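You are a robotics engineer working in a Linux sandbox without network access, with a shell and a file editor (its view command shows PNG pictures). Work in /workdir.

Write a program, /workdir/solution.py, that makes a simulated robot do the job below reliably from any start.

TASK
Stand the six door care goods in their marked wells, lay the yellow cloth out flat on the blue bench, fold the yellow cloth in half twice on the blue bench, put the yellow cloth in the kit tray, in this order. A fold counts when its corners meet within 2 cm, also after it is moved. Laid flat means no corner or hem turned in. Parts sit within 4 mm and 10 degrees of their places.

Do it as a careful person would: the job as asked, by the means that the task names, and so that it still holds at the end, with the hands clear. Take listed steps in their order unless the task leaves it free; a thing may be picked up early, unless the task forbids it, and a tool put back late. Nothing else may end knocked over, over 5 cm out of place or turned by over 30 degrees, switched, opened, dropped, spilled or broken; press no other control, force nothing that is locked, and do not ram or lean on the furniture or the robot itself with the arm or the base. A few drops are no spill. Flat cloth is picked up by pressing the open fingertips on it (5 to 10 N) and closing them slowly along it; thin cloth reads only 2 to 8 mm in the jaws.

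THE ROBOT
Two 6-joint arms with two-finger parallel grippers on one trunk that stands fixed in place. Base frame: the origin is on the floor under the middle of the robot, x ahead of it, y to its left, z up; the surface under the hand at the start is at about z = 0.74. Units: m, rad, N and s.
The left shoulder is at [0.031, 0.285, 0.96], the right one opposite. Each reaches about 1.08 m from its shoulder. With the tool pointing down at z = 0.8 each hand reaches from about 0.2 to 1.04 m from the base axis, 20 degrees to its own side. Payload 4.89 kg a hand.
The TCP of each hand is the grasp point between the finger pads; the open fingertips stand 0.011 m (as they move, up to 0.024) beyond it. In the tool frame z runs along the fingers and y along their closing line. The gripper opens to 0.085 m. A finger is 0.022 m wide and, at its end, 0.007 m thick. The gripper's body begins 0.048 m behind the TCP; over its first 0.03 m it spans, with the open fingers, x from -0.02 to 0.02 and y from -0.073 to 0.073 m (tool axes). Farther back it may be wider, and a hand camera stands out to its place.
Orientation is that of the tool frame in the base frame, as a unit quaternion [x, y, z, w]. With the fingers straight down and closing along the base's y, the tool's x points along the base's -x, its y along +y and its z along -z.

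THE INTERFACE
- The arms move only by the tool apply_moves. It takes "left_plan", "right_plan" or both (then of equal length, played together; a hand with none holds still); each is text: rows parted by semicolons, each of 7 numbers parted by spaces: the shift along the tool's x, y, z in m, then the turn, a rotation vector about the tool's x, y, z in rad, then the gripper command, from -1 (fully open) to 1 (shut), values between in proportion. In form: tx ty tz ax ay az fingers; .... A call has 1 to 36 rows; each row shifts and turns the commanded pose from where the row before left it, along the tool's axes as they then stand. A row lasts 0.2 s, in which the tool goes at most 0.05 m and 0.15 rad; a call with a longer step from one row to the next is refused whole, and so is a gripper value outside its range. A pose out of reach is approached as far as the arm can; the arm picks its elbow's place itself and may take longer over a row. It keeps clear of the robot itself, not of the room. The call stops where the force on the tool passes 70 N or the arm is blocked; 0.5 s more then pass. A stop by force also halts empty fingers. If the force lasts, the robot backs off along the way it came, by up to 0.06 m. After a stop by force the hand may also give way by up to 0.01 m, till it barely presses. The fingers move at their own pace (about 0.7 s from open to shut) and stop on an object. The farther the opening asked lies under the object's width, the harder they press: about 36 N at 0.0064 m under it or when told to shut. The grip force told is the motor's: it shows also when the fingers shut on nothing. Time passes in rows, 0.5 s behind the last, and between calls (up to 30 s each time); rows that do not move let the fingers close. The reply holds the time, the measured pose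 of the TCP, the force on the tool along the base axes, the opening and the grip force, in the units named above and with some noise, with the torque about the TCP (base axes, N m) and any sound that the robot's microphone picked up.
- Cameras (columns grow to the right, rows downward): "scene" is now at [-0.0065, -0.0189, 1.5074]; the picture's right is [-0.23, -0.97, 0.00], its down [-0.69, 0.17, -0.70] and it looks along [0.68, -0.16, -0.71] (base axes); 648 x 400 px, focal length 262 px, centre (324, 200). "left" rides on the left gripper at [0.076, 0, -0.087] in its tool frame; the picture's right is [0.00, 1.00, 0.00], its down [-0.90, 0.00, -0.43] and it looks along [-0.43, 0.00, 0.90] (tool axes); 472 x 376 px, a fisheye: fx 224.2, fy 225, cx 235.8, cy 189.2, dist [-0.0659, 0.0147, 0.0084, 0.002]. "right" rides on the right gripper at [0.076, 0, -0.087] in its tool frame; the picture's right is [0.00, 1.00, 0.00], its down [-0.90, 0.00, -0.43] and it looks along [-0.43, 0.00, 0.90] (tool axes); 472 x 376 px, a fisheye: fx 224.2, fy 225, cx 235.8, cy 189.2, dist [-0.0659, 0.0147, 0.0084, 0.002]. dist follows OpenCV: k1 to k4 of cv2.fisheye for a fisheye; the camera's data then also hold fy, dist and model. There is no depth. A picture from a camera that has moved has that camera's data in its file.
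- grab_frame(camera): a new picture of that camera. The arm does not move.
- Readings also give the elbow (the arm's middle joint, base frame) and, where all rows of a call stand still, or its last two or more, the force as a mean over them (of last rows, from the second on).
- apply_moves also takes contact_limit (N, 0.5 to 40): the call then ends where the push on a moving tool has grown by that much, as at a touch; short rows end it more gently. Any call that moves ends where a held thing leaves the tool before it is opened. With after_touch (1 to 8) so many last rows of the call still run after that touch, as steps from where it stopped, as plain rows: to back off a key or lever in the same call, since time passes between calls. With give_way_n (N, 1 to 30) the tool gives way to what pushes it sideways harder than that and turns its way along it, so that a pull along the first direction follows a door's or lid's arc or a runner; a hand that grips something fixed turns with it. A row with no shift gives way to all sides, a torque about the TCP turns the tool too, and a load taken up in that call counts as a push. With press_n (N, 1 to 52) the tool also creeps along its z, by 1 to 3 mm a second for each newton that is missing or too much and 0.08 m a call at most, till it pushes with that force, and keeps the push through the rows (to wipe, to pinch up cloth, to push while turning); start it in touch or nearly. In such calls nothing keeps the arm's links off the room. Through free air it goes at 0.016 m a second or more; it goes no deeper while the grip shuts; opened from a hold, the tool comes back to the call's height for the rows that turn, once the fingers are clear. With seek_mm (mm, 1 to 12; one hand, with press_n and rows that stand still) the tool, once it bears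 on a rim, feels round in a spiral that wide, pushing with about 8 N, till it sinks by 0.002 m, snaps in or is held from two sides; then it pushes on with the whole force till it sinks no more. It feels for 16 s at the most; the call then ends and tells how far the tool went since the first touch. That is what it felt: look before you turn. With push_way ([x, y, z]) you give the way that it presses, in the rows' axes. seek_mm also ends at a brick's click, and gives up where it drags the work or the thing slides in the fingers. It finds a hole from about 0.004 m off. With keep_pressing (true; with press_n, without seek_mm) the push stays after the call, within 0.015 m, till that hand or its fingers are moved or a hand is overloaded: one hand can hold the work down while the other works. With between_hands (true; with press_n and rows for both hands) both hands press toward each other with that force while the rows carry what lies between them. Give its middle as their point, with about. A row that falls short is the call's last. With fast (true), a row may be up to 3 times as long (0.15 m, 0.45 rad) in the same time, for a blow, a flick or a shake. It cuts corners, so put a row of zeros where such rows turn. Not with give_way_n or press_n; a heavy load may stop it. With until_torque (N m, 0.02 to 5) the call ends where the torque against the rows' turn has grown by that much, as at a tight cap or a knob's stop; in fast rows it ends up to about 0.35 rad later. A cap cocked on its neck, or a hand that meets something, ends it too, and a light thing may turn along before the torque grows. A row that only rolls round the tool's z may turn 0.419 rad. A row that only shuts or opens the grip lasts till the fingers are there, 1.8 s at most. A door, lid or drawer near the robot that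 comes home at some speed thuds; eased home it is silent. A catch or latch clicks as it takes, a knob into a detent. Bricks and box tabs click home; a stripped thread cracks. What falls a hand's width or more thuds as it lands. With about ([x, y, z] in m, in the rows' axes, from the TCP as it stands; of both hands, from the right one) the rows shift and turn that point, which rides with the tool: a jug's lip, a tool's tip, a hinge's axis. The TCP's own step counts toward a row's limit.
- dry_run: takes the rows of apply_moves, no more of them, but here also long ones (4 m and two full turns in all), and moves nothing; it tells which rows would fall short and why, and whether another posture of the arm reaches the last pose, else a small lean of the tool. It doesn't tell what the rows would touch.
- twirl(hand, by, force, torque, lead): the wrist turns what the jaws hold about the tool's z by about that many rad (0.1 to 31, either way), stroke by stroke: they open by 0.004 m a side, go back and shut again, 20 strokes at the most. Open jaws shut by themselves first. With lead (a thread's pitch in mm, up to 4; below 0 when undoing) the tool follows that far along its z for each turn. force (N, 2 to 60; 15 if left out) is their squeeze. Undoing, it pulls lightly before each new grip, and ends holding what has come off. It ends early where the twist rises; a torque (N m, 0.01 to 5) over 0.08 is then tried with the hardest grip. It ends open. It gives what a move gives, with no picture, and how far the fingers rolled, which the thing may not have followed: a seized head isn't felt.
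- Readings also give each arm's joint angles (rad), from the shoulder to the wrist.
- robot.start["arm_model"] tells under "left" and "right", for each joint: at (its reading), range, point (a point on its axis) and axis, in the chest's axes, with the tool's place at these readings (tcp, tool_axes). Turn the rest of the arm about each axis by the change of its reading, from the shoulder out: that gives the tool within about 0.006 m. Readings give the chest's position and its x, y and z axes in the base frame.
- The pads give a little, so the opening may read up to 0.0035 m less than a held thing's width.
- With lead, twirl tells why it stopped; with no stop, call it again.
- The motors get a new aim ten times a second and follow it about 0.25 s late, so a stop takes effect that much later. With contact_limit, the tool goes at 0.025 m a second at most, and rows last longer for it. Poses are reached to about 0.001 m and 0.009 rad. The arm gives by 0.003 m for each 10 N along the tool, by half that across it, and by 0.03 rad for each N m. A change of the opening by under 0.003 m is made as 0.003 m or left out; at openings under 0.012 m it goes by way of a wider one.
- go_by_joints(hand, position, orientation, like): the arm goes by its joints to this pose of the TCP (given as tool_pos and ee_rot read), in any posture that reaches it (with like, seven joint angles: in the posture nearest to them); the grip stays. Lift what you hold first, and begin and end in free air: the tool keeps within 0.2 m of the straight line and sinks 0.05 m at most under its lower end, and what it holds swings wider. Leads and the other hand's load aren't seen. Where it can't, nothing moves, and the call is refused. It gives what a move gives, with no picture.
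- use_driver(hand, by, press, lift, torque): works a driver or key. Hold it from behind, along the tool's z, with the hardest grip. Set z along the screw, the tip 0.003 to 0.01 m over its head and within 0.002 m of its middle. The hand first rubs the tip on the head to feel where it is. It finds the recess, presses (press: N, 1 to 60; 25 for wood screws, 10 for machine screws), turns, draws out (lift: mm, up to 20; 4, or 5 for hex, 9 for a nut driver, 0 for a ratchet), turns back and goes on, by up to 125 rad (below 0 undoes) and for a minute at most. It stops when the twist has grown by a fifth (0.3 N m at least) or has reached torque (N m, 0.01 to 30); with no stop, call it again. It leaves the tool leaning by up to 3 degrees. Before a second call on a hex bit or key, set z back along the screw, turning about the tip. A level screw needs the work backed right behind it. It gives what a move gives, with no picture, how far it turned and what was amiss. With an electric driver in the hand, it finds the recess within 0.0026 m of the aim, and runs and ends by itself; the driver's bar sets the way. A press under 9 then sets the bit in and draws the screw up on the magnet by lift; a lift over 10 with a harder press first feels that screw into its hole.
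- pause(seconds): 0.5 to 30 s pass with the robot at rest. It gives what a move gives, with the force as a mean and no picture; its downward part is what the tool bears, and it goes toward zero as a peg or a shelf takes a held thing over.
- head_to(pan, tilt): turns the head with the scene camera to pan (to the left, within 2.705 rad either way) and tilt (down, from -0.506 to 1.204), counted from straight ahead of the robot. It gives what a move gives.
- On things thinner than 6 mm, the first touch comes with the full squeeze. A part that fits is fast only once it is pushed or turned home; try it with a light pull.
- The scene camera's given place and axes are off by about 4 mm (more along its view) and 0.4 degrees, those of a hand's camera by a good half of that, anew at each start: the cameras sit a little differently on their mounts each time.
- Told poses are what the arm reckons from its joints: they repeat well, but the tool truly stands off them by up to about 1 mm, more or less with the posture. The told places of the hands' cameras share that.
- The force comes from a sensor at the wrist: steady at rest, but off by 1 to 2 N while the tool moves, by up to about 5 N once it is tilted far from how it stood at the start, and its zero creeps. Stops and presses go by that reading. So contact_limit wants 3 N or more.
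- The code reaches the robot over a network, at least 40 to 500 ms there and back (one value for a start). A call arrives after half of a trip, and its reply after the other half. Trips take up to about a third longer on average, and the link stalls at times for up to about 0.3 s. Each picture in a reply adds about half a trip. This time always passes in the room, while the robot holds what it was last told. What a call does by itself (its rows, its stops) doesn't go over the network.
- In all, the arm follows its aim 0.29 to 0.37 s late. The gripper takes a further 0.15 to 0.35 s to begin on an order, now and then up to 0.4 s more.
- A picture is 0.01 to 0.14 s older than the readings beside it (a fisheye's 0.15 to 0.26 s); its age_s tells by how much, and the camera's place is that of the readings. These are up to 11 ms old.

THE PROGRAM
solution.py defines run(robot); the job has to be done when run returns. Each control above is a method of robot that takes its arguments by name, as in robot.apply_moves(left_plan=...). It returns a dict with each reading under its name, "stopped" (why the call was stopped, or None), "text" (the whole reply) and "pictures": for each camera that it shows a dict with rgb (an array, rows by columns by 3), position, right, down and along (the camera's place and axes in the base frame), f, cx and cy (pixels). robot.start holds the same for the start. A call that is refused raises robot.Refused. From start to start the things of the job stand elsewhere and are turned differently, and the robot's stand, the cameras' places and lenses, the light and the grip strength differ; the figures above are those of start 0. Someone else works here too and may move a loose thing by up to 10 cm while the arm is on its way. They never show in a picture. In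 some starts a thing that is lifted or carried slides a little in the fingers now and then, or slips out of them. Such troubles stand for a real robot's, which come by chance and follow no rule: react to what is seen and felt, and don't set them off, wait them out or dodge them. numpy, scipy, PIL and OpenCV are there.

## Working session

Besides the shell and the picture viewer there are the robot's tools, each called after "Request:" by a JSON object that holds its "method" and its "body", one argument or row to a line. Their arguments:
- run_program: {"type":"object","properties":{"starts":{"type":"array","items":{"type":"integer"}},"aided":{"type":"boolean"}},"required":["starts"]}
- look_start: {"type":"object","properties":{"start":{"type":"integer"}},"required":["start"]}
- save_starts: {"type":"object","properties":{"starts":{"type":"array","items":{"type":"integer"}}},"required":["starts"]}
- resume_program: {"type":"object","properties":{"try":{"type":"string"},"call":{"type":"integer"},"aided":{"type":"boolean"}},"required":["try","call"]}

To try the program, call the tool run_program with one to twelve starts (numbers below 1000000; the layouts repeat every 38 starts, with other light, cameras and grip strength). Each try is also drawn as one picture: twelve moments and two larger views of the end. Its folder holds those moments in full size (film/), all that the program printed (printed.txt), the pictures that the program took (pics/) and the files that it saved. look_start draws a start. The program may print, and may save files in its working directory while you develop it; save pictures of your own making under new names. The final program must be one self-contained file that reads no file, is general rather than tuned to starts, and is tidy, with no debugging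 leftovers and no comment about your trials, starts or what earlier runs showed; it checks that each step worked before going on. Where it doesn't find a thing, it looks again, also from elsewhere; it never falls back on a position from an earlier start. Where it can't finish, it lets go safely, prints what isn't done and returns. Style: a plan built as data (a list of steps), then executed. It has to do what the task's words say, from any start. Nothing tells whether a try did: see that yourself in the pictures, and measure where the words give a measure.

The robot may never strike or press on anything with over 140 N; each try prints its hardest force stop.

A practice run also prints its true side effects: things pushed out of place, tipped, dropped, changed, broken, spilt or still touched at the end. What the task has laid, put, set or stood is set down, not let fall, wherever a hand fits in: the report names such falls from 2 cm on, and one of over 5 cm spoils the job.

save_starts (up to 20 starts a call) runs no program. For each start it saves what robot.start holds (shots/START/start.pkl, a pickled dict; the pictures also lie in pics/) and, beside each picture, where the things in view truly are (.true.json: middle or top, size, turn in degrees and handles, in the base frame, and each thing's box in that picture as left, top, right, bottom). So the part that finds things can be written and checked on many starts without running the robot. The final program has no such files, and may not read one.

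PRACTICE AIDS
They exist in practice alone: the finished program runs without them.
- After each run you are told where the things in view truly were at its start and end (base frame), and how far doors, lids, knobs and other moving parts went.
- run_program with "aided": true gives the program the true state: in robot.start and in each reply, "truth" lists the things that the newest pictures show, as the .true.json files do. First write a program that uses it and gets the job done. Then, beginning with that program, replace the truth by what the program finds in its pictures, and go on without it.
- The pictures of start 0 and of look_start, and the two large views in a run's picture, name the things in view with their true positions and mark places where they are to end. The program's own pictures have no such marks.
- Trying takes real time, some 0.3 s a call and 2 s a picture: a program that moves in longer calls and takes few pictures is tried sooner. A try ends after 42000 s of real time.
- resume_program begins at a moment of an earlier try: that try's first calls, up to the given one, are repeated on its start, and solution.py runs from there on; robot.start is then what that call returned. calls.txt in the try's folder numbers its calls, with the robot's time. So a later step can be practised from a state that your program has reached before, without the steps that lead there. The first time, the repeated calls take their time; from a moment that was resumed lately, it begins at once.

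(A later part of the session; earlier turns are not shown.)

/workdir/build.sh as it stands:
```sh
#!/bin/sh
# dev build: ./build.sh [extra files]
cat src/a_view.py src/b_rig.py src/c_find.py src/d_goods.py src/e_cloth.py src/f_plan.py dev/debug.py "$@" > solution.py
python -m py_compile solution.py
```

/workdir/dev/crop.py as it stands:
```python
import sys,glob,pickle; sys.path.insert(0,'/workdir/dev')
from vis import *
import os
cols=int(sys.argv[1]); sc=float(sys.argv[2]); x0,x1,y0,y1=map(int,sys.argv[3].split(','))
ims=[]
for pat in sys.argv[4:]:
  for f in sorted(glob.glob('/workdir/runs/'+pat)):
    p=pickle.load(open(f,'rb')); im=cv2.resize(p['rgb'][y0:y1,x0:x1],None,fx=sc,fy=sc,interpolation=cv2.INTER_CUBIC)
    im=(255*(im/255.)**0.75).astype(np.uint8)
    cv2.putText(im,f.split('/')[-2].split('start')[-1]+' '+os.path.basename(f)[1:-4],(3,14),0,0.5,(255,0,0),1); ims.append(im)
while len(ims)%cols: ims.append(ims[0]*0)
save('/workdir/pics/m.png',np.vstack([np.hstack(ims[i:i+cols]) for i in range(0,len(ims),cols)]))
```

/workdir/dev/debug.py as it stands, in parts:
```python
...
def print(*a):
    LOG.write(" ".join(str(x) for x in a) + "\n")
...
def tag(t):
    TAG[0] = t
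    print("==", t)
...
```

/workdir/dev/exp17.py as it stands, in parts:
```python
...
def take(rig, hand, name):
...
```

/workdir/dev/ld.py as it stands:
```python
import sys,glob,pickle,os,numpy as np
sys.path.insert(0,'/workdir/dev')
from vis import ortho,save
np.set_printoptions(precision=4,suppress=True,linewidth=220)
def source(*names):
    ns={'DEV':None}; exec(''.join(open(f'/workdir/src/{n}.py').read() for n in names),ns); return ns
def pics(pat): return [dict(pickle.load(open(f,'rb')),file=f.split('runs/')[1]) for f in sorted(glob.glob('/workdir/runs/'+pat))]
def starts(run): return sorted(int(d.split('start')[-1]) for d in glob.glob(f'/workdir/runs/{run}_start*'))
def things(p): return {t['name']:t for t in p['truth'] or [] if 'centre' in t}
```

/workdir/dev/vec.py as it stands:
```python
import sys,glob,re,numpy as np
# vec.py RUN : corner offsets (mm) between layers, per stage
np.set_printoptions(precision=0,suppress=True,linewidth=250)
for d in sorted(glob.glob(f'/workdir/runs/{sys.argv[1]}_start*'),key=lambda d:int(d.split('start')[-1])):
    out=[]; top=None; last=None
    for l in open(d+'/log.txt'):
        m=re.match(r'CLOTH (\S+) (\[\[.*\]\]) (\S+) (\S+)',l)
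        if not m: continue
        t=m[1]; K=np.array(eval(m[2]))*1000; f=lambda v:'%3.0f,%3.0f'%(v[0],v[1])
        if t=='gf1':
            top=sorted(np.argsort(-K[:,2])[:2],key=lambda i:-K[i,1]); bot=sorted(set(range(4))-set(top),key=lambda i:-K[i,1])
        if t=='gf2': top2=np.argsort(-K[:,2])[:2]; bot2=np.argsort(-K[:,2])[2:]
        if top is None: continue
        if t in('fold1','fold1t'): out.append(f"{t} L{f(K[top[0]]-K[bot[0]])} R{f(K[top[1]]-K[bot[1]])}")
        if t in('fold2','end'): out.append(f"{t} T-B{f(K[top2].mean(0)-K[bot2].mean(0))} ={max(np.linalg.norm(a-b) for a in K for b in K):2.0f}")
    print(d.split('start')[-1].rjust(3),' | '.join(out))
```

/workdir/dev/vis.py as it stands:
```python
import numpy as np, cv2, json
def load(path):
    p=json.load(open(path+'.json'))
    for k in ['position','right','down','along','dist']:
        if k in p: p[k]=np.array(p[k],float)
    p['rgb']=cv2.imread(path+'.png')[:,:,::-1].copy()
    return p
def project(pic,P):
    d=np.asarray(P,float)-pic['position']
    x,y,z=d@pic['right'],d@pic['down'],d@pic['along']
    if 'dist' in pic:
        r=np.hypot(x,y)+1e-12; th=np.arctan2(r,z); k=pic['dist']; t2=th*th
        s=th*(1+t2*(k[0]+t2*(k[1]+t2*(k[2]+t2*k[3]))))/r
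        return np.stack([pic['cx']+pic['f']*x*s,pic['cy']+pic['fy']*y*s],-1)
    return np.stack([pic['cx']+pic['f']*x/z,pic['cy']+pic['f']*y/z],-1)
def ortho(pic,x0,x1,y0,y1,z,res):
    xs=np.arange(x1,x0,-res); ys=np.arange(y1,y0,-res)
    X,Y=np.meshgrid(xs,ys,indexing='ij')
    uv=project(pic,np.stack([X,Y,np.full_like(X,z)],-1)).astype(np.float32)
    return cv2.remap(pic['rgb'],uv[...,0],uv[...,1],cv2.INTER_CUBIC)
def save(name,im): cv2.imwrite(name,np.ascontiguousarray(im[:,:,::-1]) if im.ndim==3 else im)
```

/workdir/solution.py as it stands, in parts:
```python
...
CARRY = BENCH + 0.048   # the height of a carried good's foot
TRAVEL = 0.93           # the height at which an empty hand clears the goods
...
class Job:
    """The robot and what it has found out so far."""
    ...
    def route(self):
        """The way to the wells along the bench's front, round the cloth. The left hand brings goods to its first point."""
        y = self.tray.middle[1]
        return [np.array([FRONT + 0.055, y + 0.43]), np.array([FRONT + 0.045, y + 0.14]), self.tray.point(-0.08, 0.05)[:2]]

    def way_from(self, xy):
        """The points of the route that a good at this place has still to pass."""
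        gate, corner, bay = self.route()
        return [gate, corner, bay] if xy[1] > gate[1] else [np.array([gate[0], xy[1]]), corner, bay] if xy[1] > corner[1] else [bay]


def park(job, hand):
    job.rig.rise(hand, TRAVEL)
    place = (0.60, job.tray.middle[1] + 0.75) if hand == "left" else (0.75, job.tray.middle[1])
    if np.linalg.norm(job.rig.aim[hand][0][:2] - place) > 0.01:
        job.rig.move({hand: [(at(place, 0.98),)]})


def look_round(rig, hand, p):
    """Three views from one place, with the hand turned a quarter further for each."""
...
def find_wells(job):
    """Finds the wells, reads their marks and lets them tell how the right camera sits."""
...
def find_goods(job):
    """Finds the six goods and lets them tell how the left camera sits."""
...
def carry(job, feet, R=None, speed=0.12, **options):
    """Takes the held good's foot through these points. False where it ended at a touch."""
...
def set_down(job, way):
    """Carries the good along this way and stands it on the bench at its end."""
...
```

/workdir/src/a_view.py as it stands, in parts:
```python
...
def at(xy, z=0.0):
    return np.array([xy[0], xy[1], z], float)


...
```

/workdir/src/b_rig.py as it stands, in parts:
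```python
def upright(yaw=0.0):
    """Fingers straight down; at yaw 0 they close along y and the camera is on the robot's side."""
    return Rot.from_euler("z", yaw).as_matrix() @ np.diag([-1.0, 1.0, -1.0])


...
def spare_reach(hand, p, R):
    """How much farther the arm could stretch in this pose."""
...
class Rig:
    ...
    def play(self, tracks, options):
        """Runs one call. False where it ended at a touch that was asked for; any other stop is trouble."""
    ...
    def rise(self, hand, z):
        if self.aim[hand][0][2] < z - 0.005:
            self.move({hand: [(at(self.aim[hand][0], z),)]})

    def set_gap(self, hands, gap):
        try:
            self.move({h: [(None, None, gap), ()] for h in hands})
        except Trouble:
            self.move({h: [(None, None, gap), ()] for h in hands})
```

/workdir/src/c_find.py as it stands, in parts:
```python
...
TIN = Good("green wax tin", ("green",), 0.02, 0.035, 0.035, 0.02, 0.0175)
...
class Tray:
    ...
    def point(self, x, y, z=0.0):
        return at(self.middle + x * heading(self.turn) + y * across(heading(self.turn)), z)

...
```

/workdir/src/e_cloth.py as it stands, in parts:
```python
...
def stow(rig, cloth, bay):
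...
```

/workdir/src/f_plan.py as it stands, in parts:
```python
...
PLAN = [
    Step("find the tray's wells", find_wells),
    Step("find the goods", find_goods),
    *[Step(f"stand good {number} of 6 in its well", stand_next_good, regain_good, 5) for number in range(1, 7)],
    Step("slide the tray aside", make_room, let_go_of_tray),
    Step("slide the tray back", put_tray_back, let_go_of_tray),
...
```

```bash
cd /workdir && ls runs/022_start5/d*_good_* runs/022_start17/d*_good_* runs/022_start0/d*_good_* | awk -F/ '{printf "%s/%s ", $2,$3}' | sed 's/022_start//g; s/_good_right.pkl//g' | fold -w 200; echo; for s in 0 5 17; do grep -nE "THING|left the jaws|not found|REFOUND|does not|no longer|not in the" runs/022_start$s/log.txt | tail -12 | cut -c1-190; echo; done
```

```text
0/d013 0/d014 0/d015 0/d016 0/d017 0/d018 0/d019 0/d020 0/d021 0/d022 0/d023 0/d024 0/d025 0/d026 0/d027 0/d028 0/d029 0/d030 0/d032 0/d033 0/d034 0/d035 0/d036 0/d037 0/d038 0/d039 0/d040 0/d041 0/d0
42 0/d043 17/d019 17/d020 17/d021 17/d023 17/d024 17/d025 17/d027 17/d028 17/d029 17/d031 17/d032 17/d033 5/d013 5/d014 5/d015 5/d017 5/d018 5/d019 5/d021 5/d022 5/d023 5/d025 5/d026 5/d027 
7:THING wells door oil bottle [0.688, 0.37, 0.78] yaw -162.0 tilt 0
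8:THING wells green wax tin [0.659, 0.184, 0.757] yaw -47.0 tilt 0
10:THING wells kit tray [0.795, -0.33, 0.755] yaw -90.0 tilt 0
24:THING goods care kit leaflet [0.976, 0.297, 0.873] yaw -89.0 tilt 0
60:THING green green wax tin [0.646, 0.101, 0.757] yaw -46.0 tilt 0
76:THING good green wax tin [0.674, -0.232, 0.787] yaw -46.0 tilt 0
88:stand good 1 of 6 in its well: the green wax tin is not found
104:stand good 1 of 6 in its well: the green wax tin is not found
120:REFOUND [ 0.6734 -0.2321  0.746 ] 0.48473456477125487 {'name': 'green wax tin', 'centre': [0.674, -0.232, 0.787], 'size': [0.04, 0.04, 0.035], 'yaw': -46.0, 'tilt': 0, 'foot_top_z': [0.7
138:THING good green wax tin [0.795, -0.347, 0.763] yaw -44.0 tilt 0
140:THING good kit tray [0.791, -0.328, 0.755] yaw -89.0 tilt 0
151:stand good 1 of 6 in its well: the green wax tin is not found

24:THING goods care kit leaflet [0.986, 0.307, 0.873] yaw -88.0 tilt 0
60:THING red red wax stick [0.644, 0.099, 0.767] yaw 48.0 tilt 0
76:THING good red wax stick [0.703, -0.264, 0.755] yaw 39.0 tilt 90
82:REFOUND [ 0.7086 -0.2522  0.746 ] 0.8125277707974116 {'name': 'red wax stick', 'centre': [0.703, -0.264, 0.755], 'size': [0.018, 0.018, 0.055], 'yaw': 39.0, 'tilt': 90, 'foot_top_z': [0.7
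90:stand good 1 of 6 in its well: the red wax stick is not in the jaws
101:REFOUND [ 0.7086 -0.2547  0.746 ] 0.9011809299389522 {'name': 'red wax stick', 'centre': [0.703, -0.264, 0.755], 'size': [0.018, 0.018, 0.055], 'yaw': 39.0, 'tilt': 90, 'foot_top_z': [0.
109:stand good 1 of 6 in its well: the red wax stick is not in the jaws
120:REFOUND [ 0.7085 -0.2564  0.746 ] 0.8777165353298187 {'name': 'red wax stick', 'centre': [0.703, -0.264, 0.755], 'size': [0.018, 0.018, 0.055], 'yaw': 39.0, 'tilt': 90, 'foot_top_z': [0.
128:stand good 1 of 6 in its well: the red wax stick is not in the jaws
139:REFOUND [ 0.7052 -0.2512  0.746 ] 0.8615422705809275 {'name': 'red wax stick', 'centre': [0.703, -0.264, 0.755], 'size': [0.018, 0.018, 0.055], 'yaw': 39.0, 'tilt': 90, 'foot_top_z': [0.
147:stand good 1 of 6 in its well: the red wax stick is not in the jaws
157:REFOUND [ 0.7062 -0.2535  0.746 ] 0.8846483627955118 {'name': 'red wax stick', 'centre': [0.703, -0.264, 0.755], 'size': [0.018, 0.018, 0.055], 'yaw': 39.0, 'tilt': 90, 'foot_top_z': [0.

143:THING white white wax stick [0.851, -0.235, 0.817] yaw -36.0 tilt 0
154:stand good 3 of 6 in its well: the white wax stick has left the jaws
160:THING good white wax stick [0.901, -0.256, 0.773] yaw 0.0 tilt 90
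166:REFOUND [ 0.8637 -0.3058  0.762 ] 0.605737899740537 {'name': 'white wax stick', 'centre': [0.901, -0.256, 0.773], 'size': [0.018, 0.018, 0.055], 'yaw': 0.0, 'tilt': 90, 'foot_top_z': [0.
174:stand good 3 of 6 in its well: the white wax stick is not in the jaws
185:REFOUND [ 0.8554 -0.3124  0.762 ] 0.6903902942935626 {'name': 'white wax stick', 'centre': [0.901, -0.256, 0.773], 'size': [0.018, 0.018, 0.055], 'yaw': 0.0, 'tilt': 90, 'foot_top_z': [0
193:stand good 3 of 6 in its well: the white wax stick is not in the jaws
204:REFOUND [ 0.892 -0.389  0.762] 0.7231463650862375 {'name': 'white wax stick', 'centre': [0.901, -0.256, 0.773], 'size': [0.018, 0.018, 0.055], 'yaw': 0.0, 'tilt': 90, 'foot_top_z': [0.76
212:stand good 3 of 6 in its well: the white wax stick is not in the jaws
223:REFOUND [ 0.8585 -0.2795  0.762 ] 0.6585444589455922 {'name': 'white wax stick', 'centre': [0.901, -0.256, 0.773], 'size': [0.018, 0.018, 0.055], 'yaw': 0.0, 'tilt': 90, 'foot_top_z': [0
231:stand good 3 of 6 in its well: the white wax stick is not in the jaws
241:REFOUND [ 0.8605 -0.2344  0.762 ] 0.6395158300797145 {'name': 'white wax stick', 'centre': [0.901, -0.256, 0.773], 'size': [0.018, 0.018, 0.055], 'yaw': 0.0, 'tilt': 90, 'foot_top_z': [0
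```

```bash
cd /workdir && python dev/crop.py 3 1.0 0,472,0,376 '022_start5/d01[345]_good*' '022_start17/d019_good*' '022_start17/d02[01]_good*' '022_start0/d01[345]_good*'; sed -n 140,156p runs/022_start17/log.txt | cut -c1-220; python - <<'EOF'
import sys; sys.path.insert(0,'/workdir/dev')
from ld import *
p=pics('022_start5/d013*')[0]
for t in p['truth']: print(t)
EOF
```

```text
  t=191.6 r [0.6438 0.095  0.8392] e0.5 w=0.0181 g=18.3 F=[0.1, 0.0, -0.7]   (3s)
  carry [ 0.85  -0.237  0.788]
  t=197.6 r [ 0.8511 -0.2378  0.84  ] e1.4 w=0.0181 g=18.3 F=[0.5, -0.6, -0.5]   (12s)
THING white white wax stick [0.851, -0.235, 0.817] yaw -36.0 tilt 0
CLOTH white [[0.805, 0.006, 0.741], [0.768, -0.053, 0.75], [0.955, -0.117, 0.741], [0.955, 0.01, 0.741]] 0.788 0.28
WELL [ 0.9002 -0.2359  0.762 ] 1.0 foot [ 0.8511 -0.2374  0.7888] true [0.851, -0.235, 0.817] 0
  carry [ 0.9002 -0.2359  0.788 ]
  t=200.9 r [ 0.9006 -0.236   0.8396] e0.6 w=0.0181 g=18.9 F=[-0.2, -0.3, -0.4]   (3s)
  carry [ 0.9002 -0.2359  0.764 ]
  t=202.7 r [ 0.9005 -0.2363  0.8153] e0.4 w=0.0181 g=19.2 F=[-0.5, -0.3, 0.6] {'contact_limit': 4}  (4s)
  carry [ 0.9002 -0.2359  0.7671]
  t=204.1 r [ 0.9004 -0.2362  0.8182] e0.2 w=0.0181 g=18.9 F=[0.6, 0.0, -0.9]   (3s)
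  carry [ 0.9002 -0.2359  0.738 ]
  t=206.1 r [ 0.9011 -0.2361  0.8007] e11.5 w=0.0144 g=0.5 F=[0.6, -0.8, 0.5] {'contact_limit': 4} {'stopped': 'stopped in row 5 (right hand): the held thing left the tool; the commanded pose is now the measured one'} (4
stand good 3 of 6 in its well: the white wax stick has left the jaws
== good
  t=207.9 r [ 0.9011 -0.2361  0.8007] e0.0 w=0.0344 g=0.0 F=[0.1, -0.8, 0.0]   (3s)
{'name': 'white wax stick', 'centre': [0.793, 0.209, 0.767], 'size': [0.018, 0.018, 0.055], 'yaw': -104.0, 'tilt': 0, 'foot_top_z': [0.74, 0.795]}
{'name': 'beige wax stick', 'centre': [0.789, 0.348, 0.767], 'size': [0.018, 0.018, 0.055], 'yaw': -106.0, 'tilt': 0, 'foot_top_z': [0.74, 0.795]}
{'name': 'red wax stick', 'centre': [0.703, -0.264, 0.755], 'size': [0.018, 0.018, 0.055], 'yaw': 39.0, 'tilt': 90, 'foot_top_z': [0.746, 0.764]}
{'name': 'brown wax stick', 'centre': [0.823, 0.45, 0.767], 'size': [0.018, 0.018, 0.055], 'yaw': -98.0, 'tilt': 0, 'foot_top_z': [0.74, 0.795]}
{'name': 'door oil bottle', 'centre': [0.838, 0.254, 0.78], 'size': [0.03, 0.03, 0.081], 'yaw': 2.0, 'tilt': 0, 'foot_top_z': [0.74, 0.821]}
{'name': 'green wax tin', 'centre': [0.717, 0.356, 0.757], 'size': [0.04, 0.04, 0.035], 'yaw': -126.0, 'tilt': 0, 'foot_top_z': [0.74, 0.775]}
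{'name': 'yellow cloth', 'centre': [0.799, -0.073, 0.757], 'corners': [[0.706, -0.121, 0.749], [0.927, -0.089, 0.749], [0.825, 0.031, 0.749], [0.694, -0.036, 0.754]], 'top_z': 0.793, 'own_corners': [[0.697, -0.037, 0.741], [0.706, -0.121, 0.749], [0.876, -0.061, 0.741], [0.825, 0.031, 0.741]], 'lies_open': 0.3}
{'name': 'blue bench', 'top': [0.84, -0.08, 0.74], 'size': [1.18, 0.48], 'yaw': -90.0}
{'name': 'kit tray', 'top': [0.762, -0.33, 0.746], 'size': [0.212, 0.19], 'yaw': -90.0}
{'name': 'kit tray', 'centre': [0.795, -0.33, 0.755], 'size': [0.226, 0.27, 0.03], 'yaw': -90.0, 'tilt': 0, 'foot_top_z': [0.74, 0.77]}
{'name': 'care kit leaflet', 'centre': [0.986, 0.307, 0.873], 'size': [0.42, 0.193, 0.265], 'yaw': -88.0, 'tilt': 0, 'foot_top_z': [0.74, 1.005]}
```

View /workdir/pics/m.png

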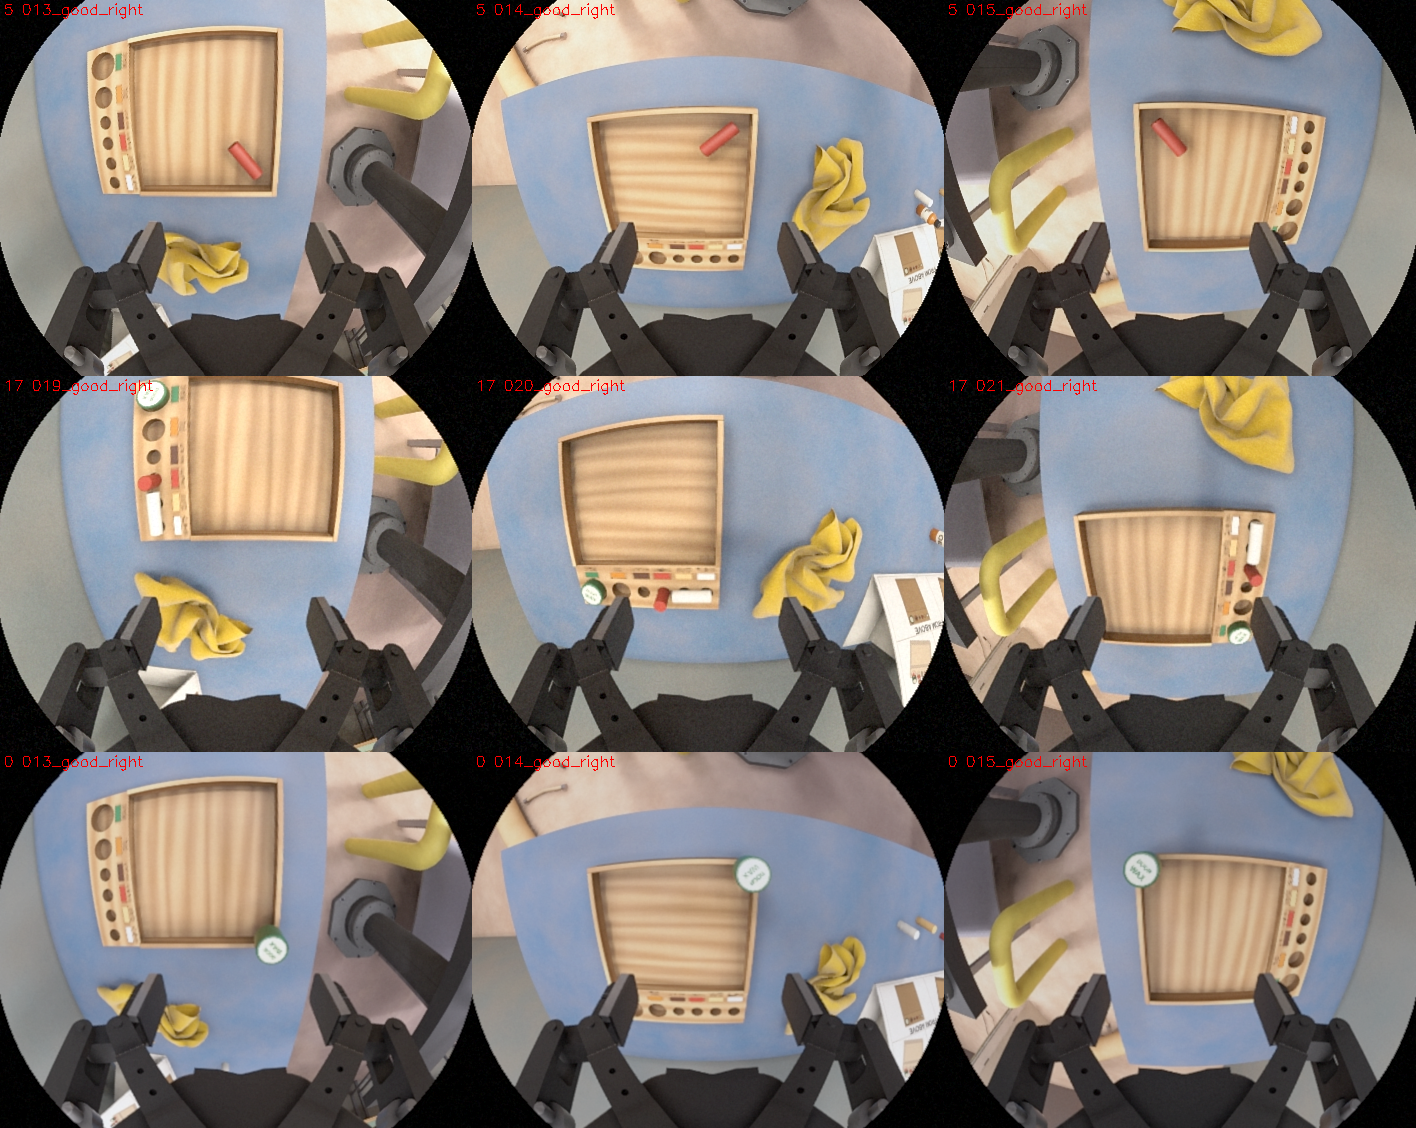

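```bash
cd /workdir
cat > dev/exp18.py <<'EOF'
def run(robot):
    job = Job(robot); rig = job.rig
    try:
        tag("wells"); find_wells(job); tag("goods"); find_goods(job)
        rnd = np.random.default_rng(int(abs(job.feet[TIN]).sum() * 1e6))
        def views(t):
            tag(t); park(job, "left"); rig.rise("right", TRAVEL)
            look_round(rig, "right", job.tray.point(-0.005, 0.04, 0.95))
        views("ref")
        tray = job.tray
        places = [(-0.1315, 0.1095, (0.66, -0.75)), (-0.1315, -0.03, (1, 0)), (0.0655, 0.08, (1, 0)), (0.0655, -0.06, (1, 0)), (0.105, 0.033, (1, 0)), (-0.03, 0.1095, (0, -1))]
        places = [places[k] for k in rnd.permutation(6)]
        for n in range(6):
            def distance(good):
                return np.linalg.norm(np.diff([job.feet[good][:2], *job.way_from(job.feet[good])], axis=0), axis=1).sum()
            job.good, gate = min(job.waiting, key=distance), job.route()[0]
            good = job.good; tag("t")
            try:
                foot = job.feet[good]
                if foot[1] > gate[1] + 0.06 or spare_reach("right", at(foot, TRAVEL), upright()) < 0.02:
                    take(job, "left"); set_down(job, [gate])
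                take(job, "right")
                x, y, way = places[n]; way = at(way)
                spot = tray.point(x, y, CARRY) + way * rnd.choice([-1, 1]) * good.radius * rnd.uniform(0.45, 1.05)
                moving = rnd.random() < 0.4
                carry(job, [at(xy, CARRY + 0.06) for xy in job.way_from(job.feet[good])[:-1]] + [spot - moving * 0.04 * way + 0.06 * Z], upright(np.pi / 2), speed=0.2)
                carry(job, [spot - moving * 0.04 * way])
                print("DROP", good.name, spot, moving)
                if moving:
                    p = rig.aim["right"][0]
                    rig.play({"right": [(p + way * 0.02 * k, upright(np.pi / 2), 2 * good.radius + (0.016 if k > 1 else -0.004)) for k in range(1, 4)]}, {})
                rig.set_gap(["right"], 2 * good.radius + 0.03)
            except Trouble as e:
                print("TROUBLE", e); rig.set_gap([job.hand], 0.06)
            job.held = None; job.waiting.remove(good); job.feet.pop(good)
            views("drop" + good.name.split()[0])
    except Exception:
        print(traceback.format_exc())
EOF
./build.sh dev/exp18.py
```

```text
(no output)
```

Request:
{"method": "run_program", "body": {
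  "starts": [1,2,3,4,6,7,8,9,10,18,23,28],
  "aided": true
}}

```text
start 1: the program ran to its end; ended at 374 s after 205 calls; force stops 0; side effects: none; picture: runs/023_start1/film.png
truly, at the start (base frame, m): white wax stick middle [0.657, 0.097, 0.767], turned 109.0 degrees; beige wax stick middle [0.803, 0.364, 0.767], turned -48.0 degrees; red wax stick middle [0.764, 0.333, 0.767], turned 7.0 degrees; brown wax stick middle [0.771, 0.116, 0.767], turned -96.0 degrees; door oil bottle middle [0.666, 0.403, 0.78], turned 154.0 degrees; green wax tin middle [0.81, 0.231, 0.757], turned 30.0 degrees; yellow cloth middle [0.868, -0.049, 0.76], its own corners [[0.805, -0.012, 0.741], [0.778, -0.068, 0.75], [0.967, -0.058, 0.743], [0.924, 0.032, 0.748]], 24% lying open; blue bench top [0.84, -0.08, 0.74], turned -90.0 degrees; kit tray top [0.762, -0.33, 0.746], turned -90.0 degrees; kit tray middle [0.795, -0.33, 0.755], turned -90.0 degrees
truly, at the end (base frame, m): white wax stick middle [0.646, -0.355, 0.767], turned 110.0 degrees; beige wax stick middle [0.686, -0.203, 0.749], turned -85.0 degrees; red wax stick middle [0.765, 0.334, 0.767], turned 0.0 degrees; brown wax stick middle [0.759, -0.182, 0.749], turned 180.0 degrees; door oil bottle middle [0.651, 0.161, 0.755], turned 180.0 degrees; green wax tin middle [0.867, -0.247, 0.781], turned 26.0 degrees; yellow cloth middle [0.868, -0.049, 0.76], its own corners [[0.805, -0.012, 0.741], [0.778, -0.068, 0.75], [0.967, -0.058, 0.743], [0.924, 0.032, 0.748]], 24% lying open; blue bench top [0.84, -0.08, 0.74], turned -90.0 degrees; kit tray top [0.762, -0.33, 0.746], turned -90.0 degrees; kit tray middle [0.795, -0.33, 0.755], turned -90.0 degrees; care kit leaflet middle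 [0.987, 0.3, 0.873], turned -90.0 degrees

start 2: the program ran to its end; ended at 484 s after 244 calls; force stops 0; side effects: none; picture: runs/023_start2/film.png
truly, at the start (base frame, m): white wax stick middle [0.797, 0.242, 0.767], turned -97.0 degrees; beige wax stick middle [0.739, 0.277, 0.767], turned 25.0 degrees; red wax stick middle [0.671, 0.471, 0.767], turned -143.0 degrees; brown wax stick middle [0.745, 0.168, 0.767], turned -6.0 degrees; door oil bottle middle [0.844, 0.196, 0.78], turned -95.0 degrees; green wax tin middle [0.771, 0.427, 0.757], turned 77.0 degrees; yellow cloth middle [0.795, -0.069, 0.755], its own corners [[0.709, -0.049, 0.741], [0.695, -0.117, 0.749], [0.876, -0.064, 0.741], [0.849, 0.038, 0.748]], 32% lying open; blue bench top [0.84, -0.08, 0.74], turned -90.0 degrees; kit tray top [0.762, -0.33, 0.746], turned -90.0 degrees; kit tray middle [0.795, -0.33, 0.755], turned -90.0 degrees
truly, at the end (base frame, m): white wax stick middle [0.886, -0.39, 0.773], turned -91.0 degrees; beige wax stick middle [0.883, -0.299, 0.773], turned 91.0 degrees; red wax stick middle [0.868, -0.252, 0.791], turned -141.0 degrees; brown wax stick middle [0.624, -0.213, 0.749], turned -97.0 degrees; door oil bottle middle [0.764, -0.284, 0.761], turned 179.0 degrees; green wax tin middle [0.664, -0.362, 0.787], turned 81.0 degrees; yellow cloth middle [0.795, -0.069, 0.755], its own corners [[0.709, -0.049, 0.741], [0.695, -0.117, 0.749], [0.876, -0.064, 0.741], [0.849, 0.038, 0.748]], 32% lying open; blue bench top [0.84, -0.08, 0.74], turned -90.0 degrees; kit tray top [0.762, -0.33, 0.746], turned -90.0 degrees; kit tray middle [0.795, -0.33, 0.755], turned -90.0 degrees; care kit leaflet middle [0.99, 0.298, 0.873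], turned -89.0 degrees

start 3: the program ran to its end; ended at 385 s after 217 calls; force stops 0; side effects: none; picture: runs/023_start3/film.png
truly, at the start (base frame, m): white wax stick middle [0.753, 0.373, 0.767], turned 31.0 degrees; beige wax stick middle [0.704, 0.142, 0.767], turned -77.0 degrees; red wax stick middle [0.811, 0.284, 0.767], turned -136.0 degrees; brown wax stick middle [0.76, 0.188, 0.767], turned 13.0 degrees; door oil bottle middle [0.796, 0.063, 0.78], turned 169.0 degrees; green wax tin middle [0.638, 0.333, 0.757], turned -1.0 degrees; yellow cloth middle [0.826, -0.051, 0.757], its own corners [[0.76, 0.028, 0.741], [0.723, -0.044, 0.75], [0.907, -0.117, 0.741], [0.86, 0.028, 0.748]], 30% lying open; blue bench top [0.84, -0.08, 0.74], turned -90.0 degrees; kit tray top [0.762, -0.33, 0.746], turned -90.0 degrees; care kit leaflet middle [0.989, 0.293, 0.873], turned -89.0 degrees
truly, at the end (base frame, m): white wax stick middle [0.758, -0.167, 0.749], turned 10.0 degrees; beige wax stick middle [0.962, -0.317, 0.749], turned 101.0 degrees; red wax stick middle [0.868, -0.391, 0.791], turned -135.0 degrees; brown wax stick middle [0.863, -0.251, 0.791], turned 7.0 degrees; door oil bottle middle [0.663, -0.188, 0.755], turned -104.0 degrees; green wax tin middle [0.687, -0.384, 0.766], turned 86.0 degrees; yellow cloth middle [0.826, -0.051, 0.757], its own corners [[0.76, 0.028, 0.741], [0.723, -0.044, 0.75], [0.907, -0.117, 0.741], [0.86, 0.028, 0.748]], 30% lying open; blue bench top [0.84, -0.08, 0.74], turned -90.0 degrees; kit tray top [0.762, -0.33, 0.746], turned -90.0 degrees; kit tray middle [0.795, -0.33, 0.755], turned -90.0 degrees; care kit leaflet middle [0.989, 0.293, 0.873], turned -89.0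 degrees

start 4: the program ran to its end; ended at 537 s after 242 calls; force stops 0; side effects: none; picture: runs/023_start4/film.png
truly, at the start (base frame, m): white wax stick middle [0.82, 0.347, 0.767], turned -83.0 degrees; beige wax stick middle [0.751, 0.383, 0.767], turned -8.0 degrees; red wax stick middle [0.736, 0.305, 0.767], turned -149.0 degrees; brown wax stick middle [0.804, 0.265, 0.767], turned -114.0 degrees; door oil bottle middle [0.752, 0.456, 0.78], turned 20.0 degrees; green wax tin middle [0.677, 0.27, 0.757], turned 14.0 degrees; yellow cloth middle [0.811, -0.033, 0.755], its own corners [[0.724, 0.029, 0.741], [0.707, -0.053, 0.749], [0.887, -0.078, 0.741], [0.89, 0.059, 0.741]], 36% lying open; blue bench top [0.84, -0.08, 0.74], turned -90.0 degrees; kit tray top [0.762, -0.33, 0.746], turned -90.0 degrees; care kit leaflet middle [0.954, 0.301, 0.873], turned -91.0 degrees; kit tray middle [0.795, -0.33, 0.755], turned -90.0 degrees
truly, at the end (base frame, m): white wax stick middle [0.868, -0.252, 0.791], turned -80.0 degrees; beige wax stick middle [0.664, -0.224, 0.797], turned -9.0 degrees; red wax stick middle [0.82, -0.392, 0.755], turned -90.0 degrees; brown wax stick middle [0.702, -0.362, 0.755], turned -90.0 degrees; door oil bottle middle [0.895, -0.3, 0.804], turned 24.0 degrees; green wax tin middle [0.774, -0.189, 0.76], turned 1.0 degrees; yellow cloth middle [0.811, -0.033, 0.755], its own corners [[0.724, 0.029, 0.741], [0.707, -0.053, 0.749], [0.887, -0.078, 0.741], [0.89, 0.059, 0.741]], 36% lying open; blue bench top [0.84, -0.08, 0.74], turned -90.0 degrees; kit tray top [0.762, -0.33, 0.746], turned -90.0 degrees; kit tray middle [0.795, -0.33, 0.755], turned -90.0 degrees; care kit leaflet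 middle [0.954, 0.301, 0.873], turned -91.0 degrees

start 6: the program ran to its end; ended at 442 s after 218 calls; force stops 0; side effects: none; picture: runs/023_start6/film.png
truly, at the start (base frame, m): white wax stick middle [0.641, 0.253, 0.767], turned -125.0 degrees; beige wax stick middle [0.845, 0.302, 0.767], turned 173.0 degrees; red wax stick middle [0.698, 0.157, 0.767], turned -52.0 degrees; brown wax stick middle [0.732, 0.301, 0.767], turned 48.0 degrees; door oil bottle middle [0.84, 0.136, 0.78], turned -47.0 degrees; green wax tin middle [0.806, 0.383, 0.757], turned -6.0 degrees; yellow cloth middle [0.776, -0.054, 0.757], its own corners [[0.72, 0.011, 0.741], [0.675, -0.03, 0.755], [0.845, -0.099, 0.741], [0.847, 0.01, 0.741]], 30% lying open; blue bench top [0.84, -0.08, 0.74], turned -90.0 degrees; kit tray top [0.762, -0.33, 0.746], turned -90.0 degrees; kit tray middle [0.795, -0.33, 0.755], turned -90.0 degrees; care kit leaflet middle [0.987, 0.295, 0.873], turned -89.0 degrees
truly, at the end (base frame, m): white wax stick middle [0.763, -0.259, 0.755], turned 180.0 degrees; beige wax stick middle [0.751, 0.205, 0.767], turned 172.0 degrees; red wax stick middle [0.643, -0.199, 0.767], turned -50.0 degrees; brown wax stick middle [0.82, -0.248, 0.755], turned 90.0 degrees; door oil bottle middle [0.759, -0.385, 0.761], turned -128.0 degrees; green wax tin middle [0.822, -0.389, 0.766], turned -74.0 degrees; yellow cloth middle [0.776, -0.054, 0.757], its own corners [[0.72, 0.011, 0.741], [0.675, -0.03, 0.755], [0.845, -0.099, 0.741], [0.847, 0.01, 0.741]], 30% lying open; blue bench top [0.84, -0.08, 0.74], turned -90.0 degrees; kit tray top [0.762, -0.33, 0.746], turned -90.0 degrees; kit tray middle [0.795, -0.33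, 0.755], turned -90.0 degrees; care kit leaflet middle [0.987, 0.295, 0.873], turned -89.0 degrees

start 7: the program ran to its end; ended at 454 s after 228 calls; force stops 0; side effects: none; picture: runs/023_start7/film.png
truly, at the start (base frame, m): white wax stick middle [0.768, 0.113, 0.767], turned -114.0 degrees; beige wax stick middle [0.675, 0.37, 0.767], turned 87.0 degrees; red wax stick middle [0.655, 0.121, 0.767], turned -24.0 degrees; brown wax stick middle [0.783, 0.411, 0.767], turned -86.0 degrees; door oil bottle middle [0.628, 0.305, 0.78], turned -171.0 degrees; green wax tin middle [0.812, 0.268, 0.757], turned 61.0 degrees; yellow cloth middle [0.806, -0.082, 0.757], its own corners [[0.749, -0.001, 0.741], [0.704, -0.057, 0.76], [0.869, -0.135, 0.741], [0.896, -0.017, 0.741]], 33% lying open; blue bench top [0.84, -0.08, 0.74], turned -90.0 degrees; kit tray top [0.762, -0.33, 0.746], turned -90.0 degrees; kit tray middle [0.795, -0.33, 0.755], turned -90.0 degrees; care kit leaflet middle [0.987, 0.3, 0.873], turned -90.0 degrees
truly, at the end (base frame, m): white wax stick middle [0.644, -0.36, 0.767], turned -119.0 degrees; beige wax stick middle [0.759, -0.18, 0.749], turned -1.0 degrees; red wax stick middle [0.847, -0.25, 0.773], turned -28.0 degrees; brown wax stick middle [0.901, -0.298, 0.773], turned -81.0 degrees; door oil bottle middle [0.638, -0.144, 0.755], turned 34.0 degrees; green wax tin middle [0.799, -0.388, 0.766], turned 91.0 degrees; yellow cloth middle [0.806, -0.082, 0.757], its own corners [[0.749, -0.001, 0.741], [0.704, -0.057, 0.76], [0.869, -0.135, 0.741], [0.896, -0.017, 0.741]], 33% lying open; blue bench top [0.84, -0.08, 0.74], turned -90.0 degrees; kit tray top [0.762, -0.33, 0.746],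 turned -90.0 degrees; kit tray middle [0.795, -0.33, 0.755], turned -90.0 degrees; care kit leaflet middle [0.987, 0.3, 0.873], turned -90.0 degrees

start 8: the program ran to its end; ended at 514 s after 243 calls; force stops 0; side effects: none; picture: runs/023_start8/film.png
truly, at the start (base frame, m): white wax stick middle [0.834, 0.462, 0.767], turned 29.0 degrees; beige wax stick middle [0.702, 0.337, 0.767], turned -79.0 degrees; red wax stick middle [0.672, 0.289, 0.767], turned 105.0 degrees; brown wax stick middle [0.823, 0.19, 0.767], turned 12.0 degrees; door oil bottle middle [0.8, 0.385, 0.78], turned -54.0 degrees; green wax tin middle [0.725, 0.161, 0.757], turned -67.0 degrees; yellow cloth middle [0.853, -0.085, 0.758], its own corners [[0.762, -0.021, 0.748], [0.752, -0.105, 0.745], [0.945, -0.111, 0.741], [0.87, -0.01, 0.745]], 30% lying open; blue bench top [0.84, -0.08, 0.74], turned -90.0 degrees; kit tray top [0.762, -0.33, 0.746], turned -90.0 degrees; care kit leaflet middle [0.985, 0.295, 0.873], turned -92.0 degrees; kit tray middle [0.795, -0.33, 0.755], turned -90.0 degrees
truly, at the end (base frame, m): white wax stick middle [0.693, -0.25, 0.755], turned 47.0 degrees; beige wax stick middle [0.947, -0.303, 0.763], turned -99.0 degrees; red wax stick middle [0.869, -0.25, 0.791], turned 97.0 degrees; brown wax stick middle [0.872, -0.389, 0.791], turned 8.0 degrees; door oil bottle middle [0.721, -0.36, 0.761], turned -90.0 degrees; green wax tin middle [0.771, -0.28, 0.766], turned 2.0 degrees; yellow cloth middle [0.853, -0.085, 0.758], its own corners [[0.762, -0.021, 0.748], [0.752, -0.105, 0.745], [0.945, -0.111, 0.741], [0.87, -0.01, 0.745]], 30% lying open; blue bench top [0.84, -0.08, 0.74], turned -90.0 degrees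; kit tray top [0.762, -0.33, 0.746], turned -90.0 degrees; kit tray middle [0.795, -0.33, 0.755], turned -90.0 degrees; care kit leaflet middle [0.985, 0.295, 0.873], turned -92.0 degrees

start 9: the program ran to its end; ended at 419 s after 228 calls; force stops 0; side effects: none; picture: runs/023_start9/film.png
truly, at the start (base frame, m): white wax stick middle [0.795, 0.071, 0.767], turned -113.0 degrees; beige wax stick middle [0.855, 0.363, 0.767], turned -17.0 degrees; red wax stick middle [0.63, 0.454, 0.767], turned -72.0 degrees; brown wax stick middle [0.673, 0.136, 0.767], turned -60.0 degrees; door oil bottle middle [0.832, 0.285, 0.78], turned 96.0 degrees; green wax tin middle [0.785, 0.392, 0.757], turned 31.0 degrees; yellow cloth middle [0.886, -0.052, 0.755], its own corners [[0.821, -0.018, 0.741], [0.792, -0.089, 0.749], [0.977, -0.053, 0.741], [0.882, 0.028, 0.741]], 27% lying open; blue bench top [0.84, -0.08, 0.74], turned -90.0 degrees; kit tray top [0.762, -0.33, 0.746], turned -90.0 degrees; kit tray middle [0.795, -0.33, 0.755], turned -90.0 degrees; care kit leaflet middle [0.987, 0.3, 0.873], turned -90.0 degrees
truly, at the end (base frame, m): white wax stick middle [0.823, -0.251, 0.755], turned -90.0 degrees; beige wax stick middle [0.882, -0.299, 0.773], turned -90.0 degrees; red wax stick middle [0.822, -0.391, 0.755], turned -90.0 degrees; brown wax stick middle [0.719, -0.357, 0.755], turned -85.0 degrees; door oil bottle middle [0.625, -0.158, 0.755], turned 28.0 degrees; green wax tin middle [0.765, -0.256, 0.766], turned 1.0 degrees; yellow cloth middle [0.886, -0.052, 0.755], its own corners [[0.821, -0.018, 0.741], [0.792, -0.089, 0.749], [0.977, -0.053, 0.741], [0.882, 0.028, 0.741]], 27% lying open; blue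 bench top [0.84, -0.08, 0.74], turned -90.0 degrees; kit tray top [0.762, -0.33, 0.746], turned -90.0 degrees; kit tray middle [0.795, -0.33, 0.755], turned -90.0 degrees; care kit leaflet middle [0.987, 0.3, 0.873], turned -90.0 degrees

start 10: the program ran to its end; ended at 366 s after 212 calls; force stops 0; side effects: none; picture: runs/023_start10/film.png
truly, at the start (base frame, m): white wax stick middle [0.806, 0.315, 0.767], turned 145.0 degrees; beige wax stick middle [0.769, 0.24, 0.767], turned -91.0 degrees; red wax stick middle [0.794, 0.16, 0.767], turned -28.0 degrees; brown wax stick middle [0.762, 0.352, 0.767], turned 165.0 degrees; door oil bottle middle [0.703, 0.177, 0.78], turned -31.0 degrees; green wax tin middle [0.731, 0.41, 0.757], turned 13.0 degrees; yellow cloth middle [0.808, -0.048, 0.755], its own corners [[0.723, 0.003, 0.741], [0.705, -0.078, 0.751], [0.885, -0.07, 0.741], [0.923, 0.024, 0.741]], 31% lying open; blue bench top [0.84, -0.08, 0.74], turned -90.0 degrees; kit tray top [0.762, -0.33, 0.746], turned -90.0 degrees; kit tray middle [0.795, -0.33, 0.755], turned -90.0 degrees; care kit leaflet middle [0.987, 0.3, 0.873], turned -90.0 degrees
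truly, at the end (base frame, m): white wax stick middle [0.635, -0.19, 0.749], turned -143.0 degrees; beige wax stick middle [0.76, -0.205, 0.767], turned -88.0 degrees; red wax stick middle [0.902, -0.299, 0.773], turned -27.0 degrees; brown wax stick middle [0.841, 0.151, 0.749], turned -175.0 degrees; door oil bottle middle [0.597, 0.079, 0.755], turned -70.0 degrees; green wax tin middle [0.668, 0.096, 0.76], turned 99.0 degrees; yellow cloth middle [0.808, -0.048, 0.755], its own corners [[0.723, 0.003, 0.741], [0.705, -0.078, 0.751], [0.885, -0.07, 0.741], [0.923, 0.024, 0.741]], 31% lying open; blue bench top [0.84, -0.08, 0.74], turned -90.0 degrees; kit tray top [0.762, -0.33, 0.746], turned -90.0 degrees; kit tray middle [0.795, -0.33, 0.755], turned -90.0 degrees; care kit leaflet middle [0.987, 0.3, 0.873], turned -90.0 degrees

start 18: the program ran to its end; ended at 437 s after 236 calls; force stops 0; side effects: none; picture: runs/023_start18/film.png
truly, at the start (base frame, m): white wax stick middle [0.704, 0.334, 0.767], turned -31.0 degrees; beige wax stick middle [0.745, 0.456, 0.767], turned 87.0 degrees; red wax stick middle [0.684, 0.542, 0.767], turned 178.0 degrees; brown wax stick middle [0.825, 0.472, 0.767], turned -79.0 degrees; door oil bottle middle [0.724, 0.177, 0.78], turned 125.0 degrees; green wax tin middle [0.668, 0.418, 0.757], turned 25.0 degrees; yellow cloth middle [0.794, 0.05, 0.758], its own corners [[0.728, 0.094, 0.741], [0.699, 0.028, 0.746], [0.874, 0.035, 0.744], [0.797, 0.111, 0.758]], 29% lying open; blue bench top [0.84, 0.02, 0.74], turned -90.0 degrees; kit tray top [0.762, -0.23, 0.746], turned -90.0 degrees; care kit leaflet middle [0.989, 0.392, 0.873], turned -89.0 degrees; kit tray middle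 [0.795, -0.23, 0.755], turned -90.0 degrees
truly, at the end (base frame, m): white wax stick middle [0.895, -0.161, 0.773], turned -114.0 degrees; beige wax stick middle [0.766, -0.124, 0.797], turned 85.0 degrees; red wax stick middle [0.668, -0.122, 0.797], turned 177.0 degrees; brown wax stick middle [0.704, -0.258, 0.755], turned -90.0 degrees; door oil bottle middle [0.886, -0.192, 0.804], turned 127.0 degrees; green wax tin middle [0.631, 0.114, 0.757], turned 28.0 degrees; yellow cloth middle [0.794, 0.05, 0.758], its own corners [[0.728, 0.094, 0.741], [0.699, 0.028, 0.746], [0.874, 0.035, 0.744], [0.797, 0.111, 0.758]], 29% lying open; blue bench top [0.84, 0.02, 0.74], turned -90.0 degrees; kit tray top [0.762, -0.23, 0.746], turned -90.0 degrees; kit tray middle [0.795, -0.23, 0.755], turned -90.0 degrees; care kit leaflet middle [0.989, 0.392, 0.873], turned -89.0 degrees

start 23: the program ran to its end; ended at 463 s after 241 calls; force stops 0; side effects: care oil on the floor; picture: runs/023_start23/film.png
truly, at the start (base frame, m): white wax stick middle [0.839, 0.301, 0.767], turned -57.0 degrees; beige wax stick middle [0.692, 0.3, 0.767], turned 96.0 degrees; red wax stick middle [0.688, 0.52, 0.767], turned -93.0 degrees; brown wax stick middle [0.76, 0.567, 0.767], turned -137.0 degrees; door oil bottle middle [0.833, 0.231, 0.78], turned -74.0 degrees; green wax tin middle [0.687, 0.401, 0.757], turned 127.0 degrees; yellow cloth middle [0.798, 0.031, 0.756], its own corners [[0.751, 0.09, 0.741], [0.694, 0.043, 0.753], [0.879, -0.04, 0.741], [0.837, 0.101, 0.748]], 30% lying open; blue bench top [0.84, 0.02, 0.74], turned -90.0 degrees; kit tray top [0.762, -0.23, 0.746], turned -90.0 degrees; care kit leaflet middle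 [0.972, 0.386, 0.873], turned -90.0 degrees; kit tray middle [0.795, -0.23, 0.755], turned -90.0 degrees
truly, at the end (base frame, m): white wax stick middle [0.95, -0.197, 0.762], turned -103.0 degrees; beige wax stick middle [0.763, -0.08, 0.749], turned 180.0 degrees; red wax stick middle [0.638, -0.017, 0.767], turned -97.0 degrees; brown wax stick middle [0.622, -0.26, 0.749], turned -90.0 degrees; door oil bottle middle [0.446, 0.01, 0.015], turned -103.0 degrees; green wax tin middle [0.826, -0.151, 0.766], turned 91.0 degrees; yellow cloth middle [0.798, 0.031, 0.756], its own corners [[0.751, 0.09, 0.741], [0.694, 0.043, 0.753], [0.879, -0.04, 0.741], [0.837, 0.101, 0.748]], 30% lying open; blue bench top [0.84, 0.02, 0.74], turned -90.0 degrees; kit tray top [0.762, -0.23, 0.746], turned -90.0 degrees; kit tray middle [0.795, -0.23, 0.755], turned -90.0 degrees; care kit leaflet middle [0.972, 0.386, 0.873], turned -90.0 degrees

start 28: the program ran to its end; ended at 463 s after 242 calls; force stops 0; side effects: none; picture: runs/023_start28/film.png
truly, at the start (base frame, m): white wax stick middle [0.728, 0.287, 0.767], turned 119.0 degrees; beige wax stick middle [0.697, 0.203, 0.767], turned 116.0 degrees; red wax stick middle [0.778, 0.223, 0.767], turned 100.0 degrees; brown wax stick middle [0.838, 0.471, 0.767], turned 140.0 degrees; door oil bottle middle [0.779, 0.358, 0.78], turned 82.0 degrees; green wax tin middle [0.768, 0.161, 0.757], turned -65.0 degrees; yellow cloth middle [0.886, -0.021, 0.756], its own corners [[0.802, 0.039, 0.741], [0.791, -0.041, 0.749], [0.985, -0.041, 0.741], [0.892, 0.061, 0.741]], 27% lying open; blue bench top [0.84, -0.03, 0.74], turned -90.0 degrees; kit tray top [0.762, -0.28, 0.746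], turned -90.0 degrees; kit tray middle [0.795, -0.28, 0.755], turned -90.0 degrees; care kit leaflet middle [0.979, 0.349, 0.873], turned -91.0 degrees
truly, at the end (base frame, m): white wax stick middle [0.87, -0.2, 0.791], turned 116.0 degrees; beige wax stick middle [0.885, -0.338, 0.773], turned 91.0 degrees; red wax stick middle [0.624, -0.311, 0.749], turned 90.0 degrees; brown wax stick middle [0.9, -0.248, 0.773], turned 153.0 degrees; door oil bottle middle [0.674, -0.181, 0.81], turned 81.0 degrees; green wax tin middle [0.776, -0.107, 0.76], turned 0.0 degrees; yellow cloth middle [0.886, -0.021, 0.756], its own corners [[0.802, 0.039, 0.741], [0.791, -0.041, 0.749], [0.985, -0.041, 0.741], [0.892, 0.061, 0.741]], 27% lying open; blue bench top [0.84, -0.03, 0.74], turned -90.0 degrees; kit tray top [0.762, -0.28, 0.746], turned -90.0 degrees; kit tray middle [0.795, -0.28, 0.755], turned -90.0 degrees; care kit leaflet middle [0.979, 0.349, 0.873], turned -91.0 degrees
```

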